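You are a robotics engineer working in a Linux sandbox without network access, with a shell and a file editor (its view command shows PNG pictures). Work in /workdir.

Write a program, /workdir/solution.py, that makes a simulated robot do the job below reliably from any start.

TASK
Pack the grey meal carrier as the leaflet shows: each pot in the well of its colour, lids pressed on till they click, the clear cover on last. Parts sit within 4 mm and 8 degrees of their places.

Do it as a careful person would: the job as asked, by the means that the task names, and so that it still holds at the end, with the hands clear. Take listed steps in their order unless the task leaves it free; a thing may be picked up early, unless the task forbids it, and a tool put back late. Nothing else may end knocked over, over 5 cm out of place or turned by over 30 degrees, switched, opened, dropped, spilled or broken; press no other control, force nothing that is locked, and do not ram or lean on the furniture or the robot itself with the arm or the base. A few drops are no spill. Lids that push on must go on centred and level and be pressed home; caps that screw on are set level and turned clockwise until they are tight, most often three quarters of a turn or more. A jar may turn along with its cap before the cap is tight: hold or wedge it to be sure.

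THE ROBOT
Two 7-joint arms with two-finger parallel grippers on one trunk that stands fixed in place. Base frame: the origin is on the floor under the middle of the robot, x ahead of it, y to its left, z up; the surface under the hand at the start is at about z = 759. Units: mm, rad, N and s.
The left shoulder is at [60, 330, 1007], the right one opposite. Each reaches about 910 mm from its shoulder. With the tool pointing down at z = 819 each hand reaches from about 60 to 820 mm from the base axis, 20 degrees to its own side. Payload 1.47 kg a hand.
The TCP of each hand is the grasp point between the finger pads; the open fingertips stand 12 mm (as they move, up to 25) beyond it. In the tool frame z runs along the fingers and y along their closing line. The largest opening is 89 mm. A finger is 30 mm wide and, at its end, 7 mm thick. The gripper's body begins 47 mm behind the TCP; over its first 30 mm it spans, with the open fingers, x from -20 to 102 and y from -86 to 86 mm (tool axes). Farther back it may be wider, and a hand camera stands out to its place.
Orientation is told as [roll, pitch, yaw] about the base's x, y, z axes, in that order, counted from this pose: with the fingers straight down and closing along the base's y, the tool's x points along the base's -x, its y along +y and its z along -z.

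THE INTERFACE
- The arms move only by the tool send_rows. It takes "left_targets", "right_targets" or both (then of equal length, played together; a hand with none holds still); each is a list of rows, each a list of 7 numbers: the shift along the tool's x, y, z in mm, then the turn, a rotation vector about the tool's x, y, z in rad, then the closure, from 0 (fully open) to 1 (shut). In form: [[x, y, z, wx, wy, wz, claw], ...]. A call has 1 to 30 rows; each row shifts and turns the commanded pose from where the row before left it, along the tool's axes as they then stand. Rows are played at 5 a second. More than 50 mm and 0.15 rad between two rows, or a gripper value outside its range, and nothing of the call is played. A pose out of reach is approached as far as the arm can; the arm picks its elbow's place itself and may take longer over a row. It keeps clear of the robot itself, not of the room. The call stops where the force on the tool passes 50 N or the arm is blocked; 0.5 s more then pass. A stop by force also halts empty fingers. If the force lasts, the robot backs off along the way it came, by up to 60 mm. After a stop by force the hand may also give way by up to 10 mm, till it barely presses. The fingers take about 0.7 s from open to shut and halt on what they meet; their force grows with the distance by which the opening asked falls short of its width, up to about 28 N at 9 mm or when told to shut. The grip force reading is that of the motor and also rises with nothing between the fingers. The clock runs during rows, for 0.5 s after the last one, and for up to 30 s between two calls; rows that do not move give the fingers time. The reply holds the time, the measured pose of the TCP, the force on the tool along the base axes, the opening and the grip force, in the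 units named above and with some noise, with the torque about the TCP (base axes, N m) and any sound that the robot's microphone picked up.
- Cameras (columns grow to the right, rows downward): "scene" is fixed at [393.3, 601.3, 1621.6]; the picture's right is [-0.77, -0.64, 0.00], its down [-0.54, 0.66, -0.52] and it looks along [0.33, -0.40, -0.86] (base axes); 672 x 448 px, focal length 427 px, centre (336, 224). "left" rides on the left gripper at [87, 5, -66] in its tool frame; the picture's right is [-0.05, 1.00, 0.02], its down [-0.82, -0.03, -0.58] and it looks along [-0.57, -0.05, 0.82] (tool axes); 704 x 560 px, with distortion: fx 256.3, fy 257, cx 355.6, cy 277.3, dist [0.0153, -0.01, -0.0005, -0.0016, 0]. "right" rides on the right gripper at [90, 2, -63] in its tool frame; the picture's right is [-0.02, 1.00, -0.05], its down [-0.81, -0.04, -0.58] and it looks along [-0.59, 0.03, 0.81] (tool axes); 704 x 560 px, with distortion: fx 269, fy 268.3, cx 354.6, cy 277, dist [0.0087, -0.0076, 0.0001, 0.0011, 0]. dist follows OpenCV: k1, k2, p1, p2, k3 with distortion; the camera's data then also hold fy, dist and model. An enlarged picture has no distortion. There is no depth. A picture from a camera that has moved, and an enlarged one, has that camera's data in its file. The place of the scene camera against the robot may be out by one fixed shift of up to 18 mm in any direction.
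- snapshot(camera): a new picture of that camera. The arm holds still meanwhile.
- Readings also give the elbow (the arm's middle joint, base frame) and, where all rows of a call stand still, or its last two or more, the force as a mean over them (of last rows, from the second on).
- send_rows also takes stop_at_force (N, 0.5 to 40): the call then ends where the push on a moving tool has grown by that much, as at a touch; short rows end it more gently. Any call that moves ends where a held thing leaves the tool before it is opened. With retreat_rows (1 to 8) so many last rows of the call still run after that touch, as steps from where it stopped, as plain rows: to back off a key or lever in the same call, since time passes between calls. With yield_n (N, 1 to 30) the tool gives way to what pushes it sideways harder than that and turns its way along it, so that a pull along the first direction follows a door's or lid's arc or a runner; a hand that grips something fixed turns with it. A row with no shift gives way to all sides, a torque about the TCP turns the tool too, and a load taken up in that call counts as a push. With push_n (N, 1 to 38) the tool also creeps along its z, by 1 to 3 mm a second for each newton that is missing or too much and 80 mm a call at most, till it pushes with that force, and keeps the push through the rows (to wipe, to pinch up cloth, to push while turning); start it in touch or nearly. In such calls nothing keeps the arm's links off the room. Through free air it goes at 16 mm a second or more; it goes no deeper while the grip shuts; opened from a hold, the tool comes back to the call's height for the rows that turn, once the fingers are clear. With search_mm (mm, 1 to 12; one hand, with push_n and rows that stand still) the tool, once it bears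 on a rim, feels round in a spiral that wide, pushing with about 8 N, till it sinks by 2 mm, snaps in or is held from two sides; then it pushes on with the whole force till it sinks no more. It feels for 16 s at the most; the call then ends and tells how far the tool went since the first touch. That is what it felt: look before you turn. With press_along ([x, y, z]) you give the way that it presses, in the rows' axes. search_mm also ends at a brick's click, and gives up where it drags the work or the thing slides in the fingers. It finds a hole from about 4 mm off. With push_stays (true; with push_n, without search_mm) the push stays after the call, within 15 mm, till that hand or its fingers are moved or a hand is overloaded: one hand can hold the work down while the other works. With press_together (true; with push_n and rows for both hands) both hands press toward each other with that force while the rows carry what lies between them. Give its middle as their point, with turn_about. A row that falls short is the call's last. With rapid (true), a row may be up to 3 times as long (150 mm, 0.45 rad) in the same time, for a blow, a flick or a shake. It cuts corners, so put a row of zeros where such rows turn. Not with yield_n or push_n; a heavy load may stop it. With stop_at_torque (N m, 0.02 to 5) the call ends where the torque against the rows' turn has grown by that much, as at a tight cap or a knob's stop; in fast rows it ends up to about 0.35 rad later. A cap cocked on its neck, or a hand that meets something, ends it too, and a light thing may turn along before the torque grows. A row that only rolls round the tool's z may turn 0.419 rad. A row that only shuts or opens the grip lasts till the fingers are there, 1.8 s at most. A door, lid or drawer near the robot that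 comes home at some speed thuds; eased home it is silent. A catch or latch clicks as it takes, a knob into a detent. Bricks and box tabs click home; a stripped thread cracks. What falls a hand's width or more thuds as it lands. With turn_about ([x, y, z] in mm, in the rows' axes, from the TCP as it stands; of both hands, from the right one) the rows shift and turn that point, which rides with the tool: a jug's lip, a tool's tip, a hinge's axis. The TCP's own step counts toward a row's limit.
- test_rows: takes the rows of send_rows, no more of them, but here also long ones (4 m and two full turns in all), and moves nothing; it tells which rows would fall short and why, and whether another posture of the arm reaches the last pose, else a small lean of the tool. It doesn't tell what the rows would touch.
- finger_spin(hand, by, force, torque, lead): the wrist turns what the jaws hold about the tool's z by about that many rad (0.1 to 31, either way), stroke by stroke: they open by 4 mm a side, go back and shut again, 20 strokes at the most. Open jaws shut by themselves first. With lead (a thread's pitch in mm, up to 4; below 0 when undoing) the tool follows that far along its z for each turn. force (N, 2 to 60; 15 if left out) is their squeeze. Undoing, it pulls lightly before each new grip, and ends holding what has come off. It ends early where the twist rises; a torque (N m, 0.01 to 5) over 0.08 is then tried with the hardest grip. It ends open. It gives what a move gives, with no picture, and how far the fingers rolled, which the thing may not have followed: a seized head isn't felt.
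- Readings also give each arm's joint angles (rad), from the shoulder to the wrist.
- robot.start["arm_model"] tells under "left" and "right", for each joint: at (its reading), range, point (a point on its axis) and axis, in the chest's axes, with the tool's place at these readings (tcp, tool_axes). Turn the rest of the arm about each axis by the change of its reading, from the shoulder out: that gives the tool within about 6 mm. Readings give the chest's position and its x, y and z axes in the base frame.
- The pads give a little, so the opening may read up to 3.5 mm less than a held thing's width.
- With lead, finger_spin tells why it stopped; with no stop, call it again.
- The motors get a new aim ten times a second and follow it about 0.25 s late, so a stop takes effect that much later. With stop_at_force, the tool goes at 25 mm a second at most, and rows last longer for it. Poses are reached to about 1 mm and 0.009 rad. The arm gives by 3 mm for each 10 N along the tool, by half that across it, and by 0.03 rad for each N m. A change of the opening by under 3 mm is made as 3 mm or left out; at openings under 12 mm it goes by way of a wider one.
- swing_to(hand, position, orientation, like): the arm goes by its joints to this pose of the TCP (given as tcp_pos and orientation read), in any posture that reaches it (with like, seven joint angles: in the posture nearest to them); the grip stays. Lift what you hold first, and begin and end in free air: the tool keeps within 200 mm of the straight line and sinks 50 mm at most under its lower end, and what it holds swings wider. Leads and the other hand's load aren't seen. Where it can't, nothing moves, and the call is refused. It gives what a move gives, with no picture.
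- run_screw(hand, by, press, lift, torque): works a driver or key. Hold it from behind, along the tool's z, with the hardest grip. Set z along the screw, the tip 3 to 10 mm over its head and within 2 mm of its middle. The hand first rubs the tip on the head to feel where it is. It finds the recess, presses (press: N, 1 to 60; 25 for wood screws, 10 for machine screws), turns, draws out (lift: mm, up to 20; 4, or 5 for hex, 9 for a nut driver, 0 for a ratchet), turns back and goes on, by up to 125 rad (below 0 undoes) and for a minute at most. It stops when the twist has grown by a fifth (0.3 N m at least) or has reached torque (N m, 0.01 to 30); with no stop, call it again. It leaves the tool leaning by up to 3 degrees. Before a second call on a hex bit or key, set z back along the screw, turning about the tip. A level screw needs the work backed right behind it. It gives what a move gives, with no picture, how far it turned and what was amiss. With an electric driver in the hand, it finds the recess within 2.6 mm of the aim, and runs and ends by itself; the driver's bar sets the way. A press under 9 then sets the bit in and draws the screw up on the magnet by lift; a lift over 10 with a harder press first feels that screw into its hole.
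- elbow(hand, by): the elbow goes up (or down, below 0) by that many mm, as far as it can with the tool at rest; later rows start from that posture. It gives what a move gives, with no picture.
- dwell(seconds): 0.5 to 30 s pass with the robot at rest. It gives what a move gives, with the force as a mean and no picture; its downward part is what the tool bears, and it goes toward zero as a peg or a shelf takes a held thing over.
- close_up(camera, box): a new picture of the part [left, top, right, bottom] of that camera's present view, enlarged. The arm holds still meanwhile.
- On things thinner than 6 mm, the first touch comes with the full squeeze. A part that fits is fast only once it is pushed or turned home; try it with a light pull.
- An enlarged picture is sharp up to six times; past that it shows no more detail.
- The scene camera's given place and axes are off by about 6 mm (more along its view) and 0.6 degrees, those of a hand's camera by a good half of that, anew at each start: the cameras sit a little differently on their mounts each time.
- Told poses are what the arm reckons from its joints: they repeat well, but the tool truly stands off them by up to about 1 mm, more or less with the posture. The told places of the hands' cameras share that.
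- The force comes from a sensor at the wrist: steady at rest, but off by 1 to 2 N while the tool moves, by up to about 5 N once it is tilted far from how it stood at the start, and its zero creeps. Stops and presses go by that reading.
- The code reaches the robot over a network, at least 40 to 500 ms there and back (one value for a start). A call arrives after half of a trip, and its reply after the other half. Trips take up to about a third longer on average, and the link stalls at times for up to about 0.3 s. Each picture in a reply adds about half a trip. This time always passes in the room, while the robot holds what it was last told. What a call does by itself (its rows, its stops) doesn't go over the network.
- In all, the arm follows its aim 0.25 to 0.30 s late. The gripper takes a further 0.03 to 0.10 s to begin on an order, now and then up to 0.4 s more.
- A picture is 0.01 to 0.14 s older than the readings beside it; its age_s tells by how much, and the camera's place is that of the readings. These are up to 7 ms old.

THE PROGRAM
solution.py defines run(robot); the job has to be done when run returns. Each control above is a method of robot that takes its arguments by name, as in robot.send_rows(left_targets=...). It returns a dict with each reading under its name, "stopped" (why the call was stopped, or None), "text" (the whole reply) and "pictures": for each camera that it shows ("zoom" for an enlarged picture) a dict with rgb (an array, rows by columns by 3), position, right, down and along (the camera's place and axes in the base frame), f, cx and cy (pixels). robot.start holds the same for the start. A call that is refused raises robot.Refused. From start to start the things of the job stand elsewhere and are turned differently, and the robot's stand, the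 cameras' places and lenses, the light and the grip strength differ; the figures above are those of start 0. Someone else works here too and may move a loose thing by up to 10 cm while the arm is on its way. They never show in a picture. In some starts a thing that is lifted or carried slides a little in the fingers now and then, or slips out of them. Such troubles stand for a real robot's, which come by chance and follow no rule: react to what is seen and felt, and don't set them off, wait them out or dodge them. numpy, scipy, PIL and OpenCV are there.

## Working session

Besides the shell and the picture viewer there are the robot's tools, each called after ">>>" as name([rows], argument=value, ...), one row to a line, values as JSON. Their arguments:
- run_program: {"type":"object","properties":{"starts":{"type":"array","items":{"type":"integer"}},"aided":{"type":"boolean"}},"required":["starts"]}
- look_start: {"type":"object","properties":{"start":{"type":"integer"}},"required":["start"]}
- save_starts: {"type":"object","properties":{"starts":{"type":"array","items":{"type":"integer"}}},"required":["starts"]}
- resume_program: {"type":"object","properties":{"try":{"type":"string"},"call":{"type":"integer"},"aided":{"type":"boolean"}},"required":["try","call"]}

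Start 0 reads:
clock: 0.0
left_tcp_pos: [403.4, 227.5, 1038.5]
left_orientation: [0.0, 0.0, -0.002]
left_ft_force: [0.0, 0.0, 0.0]
left_wrist_torque: [0.0, 0.0, 0.0]
left_width: 88.7
left_grip_force: 0.0
left_joint angles: [1.218, -0.586, -0.721, 2.218, -0.38, 1.4, -2.489]
left_elbow: [48.1, 463.0, 1272.9]
right_tcp_pos: [454.1, -198.9, 1023.9]
right_orientation: [0.0, 0.0, -0.002]
right_ft_force: [0.0, 0.0, 0.0]
right_wrist_torque: [0.0, 0.0, 0.0]
right_width: 88.7
right_grip_force: 0.1
right_joint angles: [1.658, -0.567, -1.08, 2.073, -0.504, 1.384, -2.388]
right_elbow: [118.0, -462.0, 1266.9]
chest position: [-0.1, 0.2, 1006.9]
chest axes: [[1.0, -0.0004, 0.0], [0.0004, 1.0, 0.0], [0.0, 0.0, 1.0]]
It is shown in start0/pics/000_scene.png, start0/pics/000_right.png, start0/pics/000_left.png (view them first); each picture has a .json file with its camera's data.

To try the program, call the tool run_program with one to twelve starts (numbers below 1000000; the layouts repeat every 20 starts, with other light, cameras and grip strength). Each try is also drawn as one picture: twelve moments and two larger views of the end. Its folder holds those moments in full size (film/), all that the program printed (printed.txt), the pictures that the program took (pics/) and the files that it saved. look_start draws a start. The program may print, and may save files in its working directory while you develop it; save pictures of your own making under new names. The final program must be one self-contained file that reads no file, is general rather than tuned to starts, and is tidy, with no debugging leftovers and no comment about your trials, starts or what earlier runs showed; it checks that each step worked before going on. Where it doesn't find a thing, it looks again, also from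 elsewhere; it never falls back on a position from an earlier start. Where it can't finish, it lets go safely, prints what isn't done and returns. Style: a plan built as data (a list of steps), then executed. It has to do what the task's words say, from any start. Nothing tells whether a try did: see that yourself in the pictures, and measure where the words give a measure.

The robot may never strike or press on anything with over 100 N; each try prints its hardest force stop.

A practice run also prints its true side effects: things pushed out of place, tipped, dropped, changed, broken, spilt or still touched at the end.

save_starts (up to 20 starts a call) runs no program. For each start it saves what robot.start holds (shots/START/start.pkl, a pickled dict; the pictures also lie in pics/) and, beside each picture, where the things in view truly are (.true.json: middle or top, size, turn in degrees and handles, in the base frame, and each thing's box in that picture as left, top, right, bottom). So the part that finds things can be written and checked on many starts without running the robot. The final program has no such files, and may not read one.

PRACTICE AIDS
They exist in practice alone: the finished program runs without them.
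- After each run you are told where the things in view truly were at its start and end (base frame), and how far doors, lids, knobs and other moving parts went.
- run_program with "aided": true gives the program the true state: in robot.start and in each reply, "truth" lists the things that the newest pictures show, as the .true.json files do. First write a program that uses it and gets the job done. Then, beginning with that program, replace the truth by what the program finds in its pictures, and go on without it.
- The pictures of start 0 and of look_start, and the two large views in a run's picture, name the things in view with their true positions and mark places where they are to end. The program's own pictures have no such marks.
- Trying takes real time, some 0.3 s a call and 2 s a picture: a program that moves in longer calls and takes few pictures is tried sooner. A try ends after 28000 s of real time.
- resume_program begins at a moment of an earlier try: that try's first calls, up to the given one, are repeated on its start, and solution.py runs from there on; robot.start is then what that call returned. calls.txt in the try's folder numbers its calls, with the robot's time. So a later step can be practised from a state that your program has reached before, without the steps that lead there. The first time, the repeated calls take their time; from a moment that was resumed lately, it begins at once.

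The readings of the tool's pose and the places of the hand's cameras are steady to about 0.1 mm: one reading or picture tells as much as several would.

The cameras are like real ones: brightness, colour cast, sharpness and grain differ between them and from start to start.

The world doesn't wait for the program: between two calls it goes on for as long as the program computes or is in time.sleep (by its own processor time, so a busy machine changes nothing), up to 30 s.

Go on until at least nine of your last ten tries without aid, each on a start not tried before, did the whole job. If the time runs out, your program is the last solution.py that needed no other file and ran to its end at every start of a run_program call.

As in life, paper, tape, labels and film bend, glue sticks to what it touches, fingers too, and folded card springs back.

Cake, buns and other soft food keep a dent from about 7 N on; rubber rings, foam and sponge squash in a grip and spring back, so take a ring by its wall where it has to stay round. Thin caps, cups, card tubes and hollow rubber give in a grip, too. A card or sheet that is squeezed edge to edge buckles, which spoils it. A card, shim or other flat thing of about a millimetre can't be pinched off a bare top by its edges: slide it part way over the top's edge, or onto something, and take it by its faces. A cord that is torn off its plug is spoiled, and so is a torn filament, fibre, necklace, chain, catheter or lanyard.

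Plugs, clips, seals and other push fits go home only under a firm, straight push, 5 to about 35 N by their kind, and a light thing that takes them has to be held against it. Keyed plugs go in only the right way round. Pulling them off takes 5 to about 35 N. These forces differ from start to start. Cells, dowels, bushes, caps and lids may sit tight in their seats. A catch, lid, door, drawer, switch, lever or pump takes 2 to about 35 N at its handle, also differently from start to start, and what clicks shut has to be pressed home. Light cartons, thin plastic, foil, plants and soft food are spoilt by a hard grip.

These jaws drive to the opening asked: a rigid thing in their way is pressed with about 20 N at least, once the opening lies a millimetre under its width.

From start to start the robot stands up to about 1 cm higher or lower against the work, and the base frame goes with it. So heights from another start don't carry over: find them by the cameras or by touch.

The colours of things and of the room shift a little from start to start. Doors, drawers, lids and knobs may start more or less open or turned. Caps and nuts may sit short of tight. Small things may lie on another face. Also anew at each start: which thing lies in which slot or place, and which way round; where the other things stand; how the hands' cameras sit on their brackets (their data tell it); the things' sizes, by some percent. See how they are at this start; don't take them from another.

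```bash
cd /workdir; ls -laR . | head -50; cat start0/pics/*.json; nproc; python3 -c "import cv2, scipy, numpy; print(cv2.__version__, scipy.__version__, numpy.__version__)"; pip list 2>/dev/null
```

```text
.:
total 16
drwxr-xr-x  4 agent agent 4096 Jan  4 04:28 .
drwxr-xr-x 22 root  root  4096 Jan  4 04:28 ..
drwxr-xr-x  2 agent agent 4096 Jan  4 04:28 pics
drwxr-xr-x  3 agent agent 4096 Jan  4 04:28 start0

./pics:
total 8
drwxr-xr-x 2 agent agent 4096 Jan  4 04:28 .
drwxr-xr-x 4 agent agent 4096 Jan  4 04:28 ..

./start0:
total 12
drwxr-xr-x 3 agent agent 4096 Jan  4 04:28 .
drwxr-xr-x 4 agent agent 4096 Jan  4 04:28 ..
drwxr-xr-x 2 agent agent 4096 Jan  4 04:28 pics

./start0/pics:
total 1448
drwxr-xr-x 2 agent agent   4096 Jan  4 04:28 .
drwxr-xr-x 3 agent agent   4096 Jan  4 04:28 ..
-rw-r--r-- 1 agent agent    275 Jan  1  1970 000_left.json
-rw-r--r-- 1 agent agent 501864 Jan  1  1970 000_left.png
-rw-r--r-- 1 agent agent    274 Jan  1  1970 000_right.json
-rw-r--r-- 1 agent agent 495911 Jan  1  1970 000_right.png
-rw-r--r-- 1 agent agent    196 Jan  1  1970 000_scene.json
-rw-r--r-- 1 agent agent 455121 Jan  1  1970 000_scene.png
{"position": [316.3, 232.0, 1104.9], "right": [0.0568, 0.9982, -0.0222], "down": [0.8169, -0.0337, 0.5758], "along": [0.574, -0.0508, -0.8173], "f": 256.3, "cx": 355.6, "cy": 277.3, "fy": 257.0, "dist": [0.0153, -0.01, -0.0005, -0.0016, 0], "model": "radial", "age_s": 0.043}{"position": [364.3, -195.4, 1087.1], "right": [0.0192, 0.9986, 0.0492], "down": [0.8106, -0.0443, 0.584], "along": [0.5853, 0.0286, -0.8103], "f": 269.0, "cx": 354.6, "cy": 277.0, "fy": 268.3, "dist": [0.0087, -0.0076, 0.0001, 0.0011, 0], "model": "radial", "age_s": 0.046}{"position": [393.3, 601.3, 1621.6], "right": [-0.7722, -0.6354, 0.0], "down": [-0.5442, 0.6613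, -0.5162], "along": [0.328, -0.3986, -0.8565], "f": 426.6, "cx": 336.0, "cy": 224.0, "age_s": 0.103}2
4.12.0 1.16.1 2.3.5
```

View /workdir/start0/pics/000_scene.png

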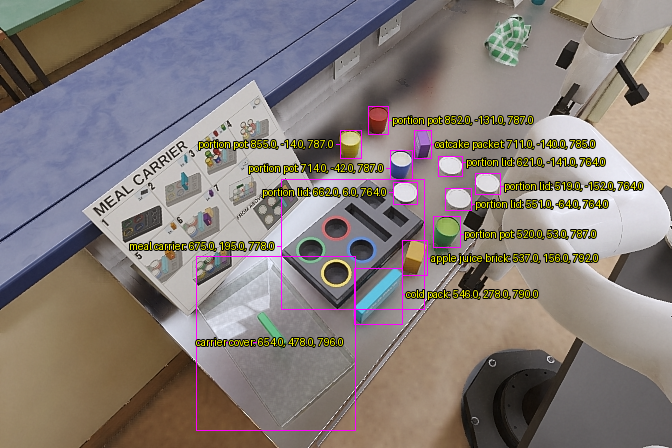

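View /workdir/start0/pics/000_right.png

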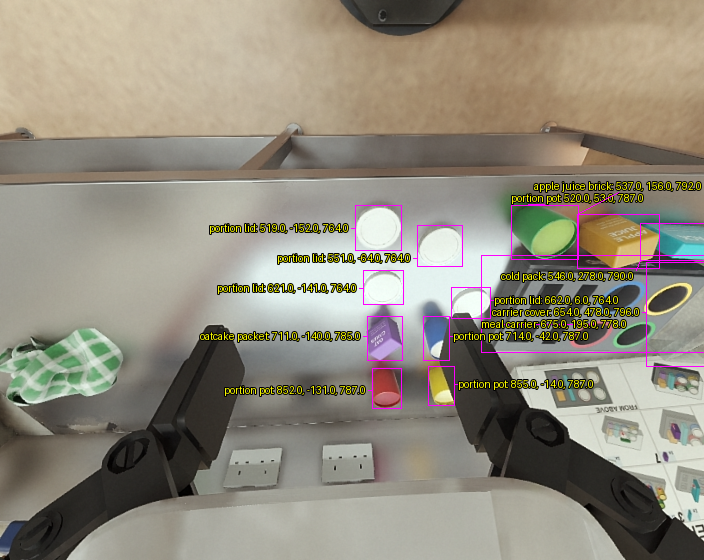

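View /workdir/start0/pics/000_left.png

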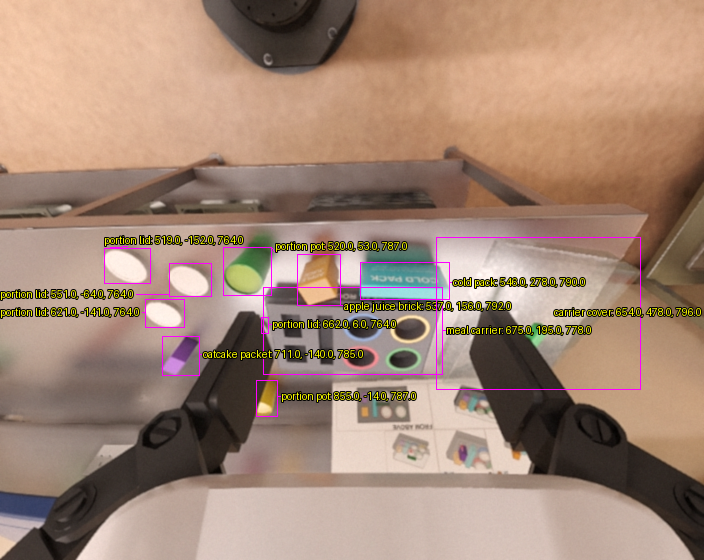

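>>> save_starts(starts=[0,1,2,3,4,5,6,7,8,9,10,11,12,13,14,15,16,17,18,19])

```text
shots/0: start.pkl, pics/000_scene.true.json, pics/000_right.true.json, pics/000_left.true.json
shots/1: start.pkl, pics/000_scene.true.json, pics/000_right.true.json, pics/000_left.true.json
shots/2: start.pkl, pics/000_scene.true.json, pics/000_right.true.json, pics/000_left.true.json
shots/3: start.pkl, pics/000_scene.true.json, pics/000_right.true.json, pics/000_left.true.json
shots/4: start.pkl, pics/000_scene.true.json, pics/000_right.true.json, pics/000_left.true.json
shots/5: start.pkl, pics/000_scene.true.json, pics/000_right.true.json, pics/000_left.true.json
shots/6: start.pkl, pics/000_scene.true.json, pics/000_right.true.json, pics/000_left.true.json
shots/7: start.pkl, pics/000_scene.true.json, pics/000_right.true.json, pics/000_left.true.json
shots/8: start.pkl, pics/000_scene.true.json, pics/000_right.true.json, pics/000_left.true.json
shots/9: start.pkl, pics/000_scene.true.json, pics/000_right.true.json, pics/000_left.true.json
shots/10: start.pkl, pics/000_scene.true.json, pics/000_right.true.json, pics/000_left.true.json
shots/11: start.pkl, pics/000_scene.true.json, pics/000_right.true.json, pics/000_left.true.json
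shots/12: start.pkl, pics/000_scene.true.json, pics/000_right.true.json, pics/000_left.true.json
shots/13: start.pkl, pics/000_scene.true.json, pics/000_right.true.json, pics/000_left.true.json
shots/14: start.pkl, pics/000_scene.true.json, pics/000_right.true.json, pics/000_left.true.json
shots/15: start.pkl, pics/000_scene.true.json, pics/000_right.true.json, pics/000_left.true.json
shots/16: start.pkl, pics/000_scene.true.json, pics/000_right.true.json, pics/000_left.true.json
shots/17: start.pkl, pics/000_scene.true.json, pics/000_right.true.json, pics/000_left.true.json
shots/18: start.pkl, pics/000_scene.true.json, pics/000_right.true.json, pics/000_left.true.json
shots/19: start.pkl, pics/000_scene.true.json, pics/000_right.true.json, pics/000_left.true.json
```

```bash
cd /workdir; cat > solution.py <<'E'
import pickle
def run(robot):
    s = robot.start
    print({k: v for k, v in s.items() if k not in ("pictures",)})
    r = robot.close_up(camera="scene", box=[80, 75, 320, 320])
    print(r["text"])
    print(r.keys(), {k:(v if k!='rgb' else v.shape) for k,v in r["pictures"]["zoom"].items()})
    for b in ([80,170,200,290],[140,120,260,240],[190,75,310,195],[130,200,250,320],[200,150,320,270],[270,180,430,320],[190,250,360,435],[330,95,510,255]):
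        r = robot.close_up(camera="scene", box=b)
E
```

```text
(no output)
```

>>> run_program(starts=[0], aided=true)

```text
start 0: the program ran to its end; ended at 1 s after 9 calls; force stops 0; side effects: none; picture: runs/002_start0/film.png
truly, at the start (base frame, mm): meal carrier middle [675.0, 195.0, 778.0], turned -95.0 degrees; portion pot middle [520.0, 53.0, 787.0], turned -73.0 degrees; portion pot middle [852.0, -131.0, 787.0], turned -115.0 degrees; portion pot middle [855.0, -14.0, 787.0], turned -73.0 degrees; portion pot middle [714.0, -42.0, 787.0], turned -102.0 degrees; cold pack middle [546.0, 278.0, 790.0], turned -5.0 degrees; apple juice brick middle [537.0, 156.0, 792.0], turned 19.0 degrees; oatcake packet middle [711.0, -140.0, 785.0], turned -134.0 degrees; carrier cover middle [654.0, 478.0, 796.0], turned -10.0 degrees; portion lid middle [551.0, -64.0, 764.0], turned -103.0 degrees; portion lid middle [519.0, -152.0, 764.0], turned -74.0 degrees; portion lid middle [662.0, 6.0, 764.0], turned -93.0 degrees; portion lid middle [621.0, -141.0, 764.0], turned -97.0 degrees
truly, at the end (base frame, mm): meal carrier middle [675.0, 195.0, 778.0], turned -95.0 degrees; portion pot middle [520.0, 53.0, 787.0], turned -73.0 degrees; portion pot middle [852.0, -131.0, 787.0], turned -115.0 degrees; portion pot middle [855.0, -14.0, 787.0], turned -73.0 degrees; portion pot middle [714.0, -42.0, 787.0], turned -102.0 degrees; cold pack middle [546.0, 278.0, 790.0], turned -5.0 degrees; apple juice brick middle [537.0, 156.0, 792.0], turned 19.0 degrees; oatcake packet middle [711.0, -140.0, 785.0], turned -134.0 degrees; carrier cover middle [654.0, 478.0, 796.0], turned -10.0 degrees; portion lid middle [551.0, -64.0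, 764.0], turned -103.0 degrees; portion lid middle [519.0, -152.0, 764.0], turned -74.0 degrees; portion lid middle [662.0, 6.0, 764.0], turned -93.0 degrees; portion lid middle [621.0, -141.0, 764.0], turned -97.0 degrees
ntre': [551.0, -64.0, 764.0], 'size': [60.0, 60.0, 10.0], 'yaw': -103.0, 'tilt': 0, 'foot_top_z': [759.0, 769.0]}, {'name': 'portion lid', 'centre': [519.0, -152.0, 764.0], 'size': [60.0, 60.0, 10.0], 'yaw': -74.0, 'tilt': 0, 'foot_top_z': [759.0, 769.0]}, {'name': 'portion lid', 'centre': [662.0, 6.0, 764.0], 'size': [60.0, 60.0, 10.0], 'yaw': -93.0, 'tilt': 0, 'foot_top_z': [759.0, 769.0]}, {'name': 'portion lid', 'centre': [621.0, -141.0, 764.0], 'size': [60.0, 60.0, 10.0], 'yaw': -97.0, 'tilt': 0, 'foot_top_z': [759.0, 769.0]}], 'arm_model': {'left': {'at': [1.21772, -0.58713, -0.721, 2.21884, -0.38083, 1.39906, -2.48814], 'range': [[-3.05433, 3.05433], [-2.02458, 2.05949], [-3.05433, 3.05433], [-0.05236, 3.15905], [-3.05433, 3.05433], [-1.65806, 3.10669], [-3.05433, 3.05433]], 'point': [[60.0, 330.0, 0.0], [60.0, 330.0, 0.0], [3.9, 482.3, 243.9], [47.7, 463.5, 265.8], [342.8, 273.5, 278.2], [342.8, 273.5, 278.2], [403.1, 227.2, 181.2]], 'axis': [[0.0, 0.0, -1.0], [0.9383, 0.3458, 0.0], [0.1915, -0.5198, -0.8325], [0.5148, 0.7754, -0.3657], [-0.7819, 0.5996, 0.1708], [0.6086, 0.7935, 0.0006], [-0.0005, -0.0004, 1.0]], 'slides': [False, False, False, False, False, False, False], 'tcp': [403.2, 227.3, 31.4], 'tool_axes': [[-1.0, 0.0009, -0.0005], [0.0009, 1.0, 0.0004], [0.0005, 0.0004, -1.0]]}, 'right': {'at': [1.65806, -0.56776, -1.08106, 2.07363, -0.50405, 1.38474, -2.38848], 'range': [[-3.05433, 3.05433], [-2.02458, 2.05949], [-3.05433, 3.05433], [-0.05236, 3.15905], [-3.05433, 3.05433], [-1.65806, 3.10669], [-3.05433, 3.05433]], 'point': [[60.0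, -330.0, 0.0], [60.0, -330.0, 0.0], [73.7, -487.0, 247.0], [118.1, -462.2, 260.3], [398.5, -250.9, 263.8], [398.5, -250.9, 263.8], [454.0, -198.9, 166.8]], 'axis': [[0.0, 0.0, 1.0], [-0.9962, -0.0872, 0.0], [0.0469, -0.5357, 0.8431], [-0.5335, 0.7001, 0.4746], [0.7174, 0.6718, -0.1846], [-0.6835, 0.7299, -0.0002], [0.0005, 0.0002, -1.0]], 'slides': [False, False, False, False, False, False, False], 'tcp': [454.1, -198.9, 17.0], 'tool_axes': [[-1.0, 0.0006, -0.0005], [0.0006, 1.0, 0.0002], [0.0005, 0.0002, -1.0]]}}}
1.83 times; it has an f, cx and cy of its own
dict_keys(['stopped', 'text', '1.83 times; it has an f, cx and cy of its own', 'truth', 'pictures']) {'position': array([ 393.3,  601.3, 1621.6]), 'right': array([-0.7722, -0.6354,  0.    ]), 'down': array([-0.5442,  0.6613, -0.5162]), 'along': array([ 0.328 , -0.3986, -0.8565]), 'f': 780.2, 'cx': 584.7, 'cy': 272.5, 'age_s': 0.06, 'rgb': (448, 672, 3)}
```

```bash
cd /workdir; ls -R runs/002_start0 shots/0; cat runs/002_start0/printed.txt | head -c 6000; cat runs/002_start0/calls.txt; cat shots/0/pics/000_scene.true.json
```

```text
runs/002_start0:
calls.txt
film
film.png
pics
printed.txt
solution.py

runs/002_start0/film:
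00_0s.png
01_0s.png
02_0s.png
03_0s.png
04_0s.png
05_0s.png
06_1s.png
07_1s.png
08_1s.png
09_1s.png
10_1s.png
11_1s.png

runs/002_start0/pics:
000_left.json
000_left.png
000_right.json
000_right.png
000_scene.json
000_scene.png
001_zoom.json
001_zoom.png
002_zoom.json
002_zoom.png
003_zoom.json
003_zoom.png
004_zoom.json
004_zoom.png
005_zoom.json
005_zoom.png
006_zoom.json
006_zoom.png
007_zoom.json
007_zoom.png
008_zoom.json
008_zoom.png
009_zoom.json
009_zoom.png

shots/0:
pics
start.pkl

shots/0/pics:
000_left.json
000_left.png
000_left.true.json
000_right.json
000_right.png
000_right.true.json
000_scene.json
000_scene.png
000_scene.true.json
{'stopped': None, 'text': 'clock: 0.0\nleft_tcp_pos: [403.4, 227.5, 1038.5]\nleft_orientation: [0.0, 0.0, -0.002]\nleft_ft_force: [0.0, 0.0, 0.0]\nleft_wrist_torque: [0.0, 0.0, 0.0]\nleft_width: 88.7\nleft_grip_force: 0.0\nleft_joint angles: [1.218, -0.586, -0.721, 2.218, -0.38, 1.4, -2.489]\nleft_elbow: [48.1, 463.0, 1272.9]\nright_tcp_pos: [454.1, -198.9, 1023.9]\nright_orientation: [0.0, 0.0, -0.002]\nright_ft_force: [0.0, 0.0, 0.0]\nright_wrist_torque: [0.0, 0.0, 0.0]\nright_width: 88.7\nright_grip_force: 0.1\nright_joint angles: [1.658, -0.567, -1.08, 2.073, -0.504, 1.384, -2.388]\nright_elbow: [118.0, -462.0, 1266.9]\nchest position: [-0.1, 0.2, 1006.9]\nchest axes: [[1.0, -0.0004, 0.0], [0.0004, 1.0, 0.0], [0.0, 0.0, 1.0]]', 'clock': 0.0, 'left_tcp_pos': [403.4, 227.5, 1038.5], 'left_orientation': [0.0, 0.0, -0.002], 'left_ft_force': [0.0, 0.0, 0.0], 'left_wrist_torque': [0.0, 0.0, 0.0], 'left_width': 88.7, 'left_grip_force': 0.0, 'left_joint angles': [1.218, -0.586, -0.721, 2.218, -0.38, 1.4, -2.489], 'left_elbow': [48.1, 463.0, 1272.9], 'right_tcp_pos': [454.1, -198.9, 1023.9], 'right_orientation': [0.0, 0.0, -0.002], 'right_ft_force':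 [0.0, 0.0, 0.0], 'right_wrist_torque': [0.0, 0.0, 0.0], 'right_width': 88.7, 'right_grip_force': 0.1, 'right_joint angles': [1.658, -0.567, -1.08, 2.073, -0.504, 1.384, -2.388], 'right_elbow': [118.0, -462.0, 1266.9], 'chest position': [-0.1, 0.2, 1006.9], 'chest axes': [[1.0, -0.0004, 0.0], [0.0004, 1.0, 0.0], [0.0, 0.0, 1.0]], 'truth': [{'name': 'meal carrier', 'centre': [675.0, 195.0, 778.0], 'size': [288.0, 179.0, 38.0], 'yaw': -95.0, 'tilt': 0, 'foot_top_z': [759.0, 796.0]}, {'name': 'portion pot', 'centre': [520.0, 53.0, 787.0], 'size': [53.0, 53.0, 56.0], 'yaw': -73.0, 'tilt': 0, 'foot_top_z': [759.0, 814.0]}, {'name': 'portion pot', 'centre': [852.0, -131.0, 787.0], 'size': [53.0, 53.0, 56.0], 'yaw': -115.0, 'tilt': 0, 'foot_top_z': [759.0, 814.0]}, {'name': 'portion pot', 'centre': [855.0, -14.0, 787.0], 'size': [53.0, 53.0, 56.0], 'yaw': -73.0, 'tilt': 0, 'foot_top_z': [759.0, 814.0]}, {'name': 'portion pot', 'centre': [714.0, -42.0, 787.0], 'size': [53.0, 53.0, 56.0], 'yaw': -102.0, 'tilt': 0, 'foot_top_z': [759.0, 814.0]}, {'name': 'cold pack', 'centre': [546.0, 278.0, 790.0], 'size': [22.0, 124.0, 62.0], 'yaw': -5.0, 'tilt': 0, 'foot_top_z': [759.0, 820.0]}, {'name': 'apple juice brick', 'centre': [537.0, 156.0, 792.0], 'size': [36.0, 46.0, 66.0], 'yaw': 19.0, 'tilt': 0, 'foot_top_z': [759.0, 824.0]}, {'name': 'oatcake packet', 'centre': [711.0, -140.0, 785.0], 'size': [28.0, 52.0, 52.0], 'yaw': -134.0, 'tilt': 0, 'foot_top_z': [759.0, 810.0]}, {'name': 'carrier cover', 'centre': [654.0, 478.0, 796.0], 'size': [288.0, 179.0, 76.0], 'yaw': -10.0, 'tilt': 0, 'foot_top_z': [759.0, 834.0]}, {'name': 'portion lid', 'centre': [551.0, -64.0, 764.0], 'size': [60.0, 60.0, 10.0], 'yaw': -103.0, 'tilt': 0, 'foot_top_z': [759.0, 769.0]}, {'name': 'portion lid', 'centre':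 [519.0, -152.0, 764.0], 'size': [60.0, 60.0, 10.0], 'yaw': -74.0, 'tilt': 0, 'foot_top_z': [759.0, 769.0]}, {'name': 'portion lid', 'centre': [662.0, 6.0, 764.0], 'size': [60.0, 60.0, 10.0], 'yaw': -93.0, 'tilt': 0, 'foot_top_z': [759.0, 769.0]}, {'name': 'portion lid', 'centre': [621.0, -141.0, 764.0], 'size': [60.0, 60.0, 10.0], 'yaw': -97.0, 'tilt': 0, 'foot_top_z': [759.0, 769.0]}], 'arm_model': {'left': {'at': [1.21772, -0.58713, -0.721, 2.21884, -0.38083, 1.39906, -2.48814], 'range': [[-3.05433, 3.05433], [-2.02458, 2.05949], [-3.05433, 3.05433], [-0.05236, 3.15905], [-3.05433, 3.05433], [-1.65806, 3.10669], [-3.05433, 3.05433]], 'point': [[60.0, 330.0, 0.0], [60.0, 330.0, 0.0], [3.9, 482.3, 243.9], [47.7, 463.5, 265.8], [342.8, 273.5, 278.2], [342.8, 273.5, 278.2], [403.1, 227.2, 181.2]], 'axis': [[0.0, 0.0, -1.0], [0.9383, 0.3458, 0.0], [0.1915, -0.5198, -0.8325], [0.5148, 0.7754, -0.3657], [-0.7819, 0.5996, 0.1708], [0.6086, 0.7935, 0.0006], [-0.0005, -0.0004, 1.0]], 'slides': [False, False, False, False, False, False, False], 'tcp': [403.2, 227.3, 31.4], 'tool_axes': [[-1.0, 0.0009, -0.0005], [0.0009, 1.0, 0.0004], [0.0005, 0.0004, -1.0]]}, 'right': {'at': [1.65806, -0.56776, -1.08106, 2.07363, -0.50405, 1.38474, -2.38848], 'range': [[-3.05433, 3.05433], [-2.02458, 2.05949], [-3.05433, 3.05433], [-0.05236, 3.15905], [-3.05433, 3.05433], [-1.65806, 3.10669], [-3.05433, 3.05433]], 'point': [[60.0, -330.0, 0.0], [60.0, -330.0, 0.0], [73.7, -487.0, 247.0], [118.1, -462.2, 260.3], [398.5, -250.9, 263.8], [398.5, -250.9, 263.8], [454.0, -198.9, 166.8]], 'axis': [[0.0, 0.0, 1.0], [-0.9962, -0.0872, 0.0], [0.0469, -0.5357, 0.8431], [-0.5335, 0.7001, 0.4746], [0.7174, 0.6718, -0.1846], [-0.6835, 0.7299, -0.0002], [0.0005, 0.0002, -1.0]], 'slides': [False, False, False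, False, False, False, False], 'tcp': [454.1, -198.9, 17.0], 'tool_axes': [[-1.0, 0.0006, -0.0005], [0.0006, 1.0, 0.0002], [0.0005, 0.0002, -1.0]]}}}
1.83 times; it has an f, cx and cy of its own
dict_keys(['stopped', 'text', '1.83 times; it has an f, cx and cy of its own', 'truth', 'pictures']) {'position': array([ 393.3,  601.3, 1621.6]), 'right': array([-0.7722, -0.6354,  0.    ]), 'down': array([-0.5442,  0.6613, -0.5162]), 'along': array([ 0.328 , -0.3986, -0.8565]), 'f': 780.2, 'cx': 584.7, 'cy': 272.5, 'age_s': 0.06, 'rgb': (448, 672, 3)}
1 0.1 s close_up
2 0.2 s close_up
3 0.4 s close_up
4 0.5 s close_up
5 0.7 s close_up
6 0.9 s close_up
7 1.0 s close_up
8 1.2 s close_up
9 1.3 s close_up
{"time_s": 0.0, "things": [{"name": "meal carrier", "centre": [675.0, 195.0, 778.0], "size": [288.0, 179.0, 38.0], "yaw": -95.0, "tilt": 0, "foot_top_z": [759.0, 796.0], "box": [281, 179, 424, 309]}, {"name": "portion pot", "centre": [520.0, 53.0, 787.0], "size": [53.0, 53.0, 56.0], "yaw": -73.0, "tilt": 0, "foot_top_z": [759.0, 814.0], "box": [433, 216, 460, 247]}, {"name": "portion pot", "centre": [852.0, -131.0, 787.0], "size": [53.0, 53.0, 56.0], "yaw": -115.0, "tilt": 0, "foot_top_z": [759.0, 814.0], "box": [368, 106, 388, 134]}, {"name": "portion pot", "centre": [855.0, -14.0, 787.0], "size": [53.0, 53.0, 56.0], "yaw": -73.0, "tilt": 0, "foot_top_z": [759.0, 814.0], "box": [340, 130, 361, 158]}, {"name": "portion pot", "centre": [714.0, -42.0, 787.0], "size": [53.0, 53.0, 56.0], "yaw": -102.0, "tilt": 0, "foot_top_z": [759.0, 814.0], "box": [390, 150, 412, 179]}, {"name": "cold pack", "centre": [546.0, 278.0, 790.0], "size": [22.0, 124.0, 62.0], "yaw": -5.0, "tilt": 0, "foot_top_z": [759.0, 820.0], "box": [354, 268, 402, 324]}, {"name": "apple juice brick", "centre": [537.0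, 156.0, 792.0], "size": [36.0, 46.0, 66.0], "yaw": 19.0, "tilt": 0, "foot_top_z": [759.0, 824.0], "box": [402, 240, 427, 275]}, {"name": "oatcake packet", "centre": [711.0, -140.0, 785.0], "size": [28.0, 52.0, 52.0], "yaw": -134.0, "tilt": 0, "foot_top_z": [759.0, 810.0], "box": [414, 130, 431, 158]}, {"name": "carrier cover", "centre": [654.0, 478.0, 796.0], "size": [288.0, 179.0, 76.0], "yaw": -10.0, "tilt": 0, "foot_top_z": [759.0, 834.0], "box": [196, 256, 355, 430]}, {"name": "portion lid", "centre": [551.0, -64.0, 764.0], "size": [60.0, 60.0, 10.0], "yaw": -103.0, "tilt": 0, "foot_top_z": [759.0, 769.0], "box": [445, 188, 471, 210]}, {"name": "portion lid", "centre": [519.0, -152.0, 764.0], "size": [60.0, 60.0, 10.0], "yaw": -74.0, "tilt": 0, "foot_top_z": [759.0, 769.0], "box": [475, 173, 500, 194]}, {"name": "portion lid", "centre": [662.0, 6.0, 764.0], "size": [60.0, 60.0, 10.0], "yaw": -93.0, "tilt": 0, "foot_top_z": [759.0, 769.0], "box": [393, 182, 417, 204]}, {"name": "portion lid", "centre": [621.0, -141.0, 764.0], "size": [60.0, 60.0, 10.0], "yaw": -97.0, "tilt": 0, "foot_top_z": [759.0, 769.0], "box": [438, 156, 462, 176]}]}
```

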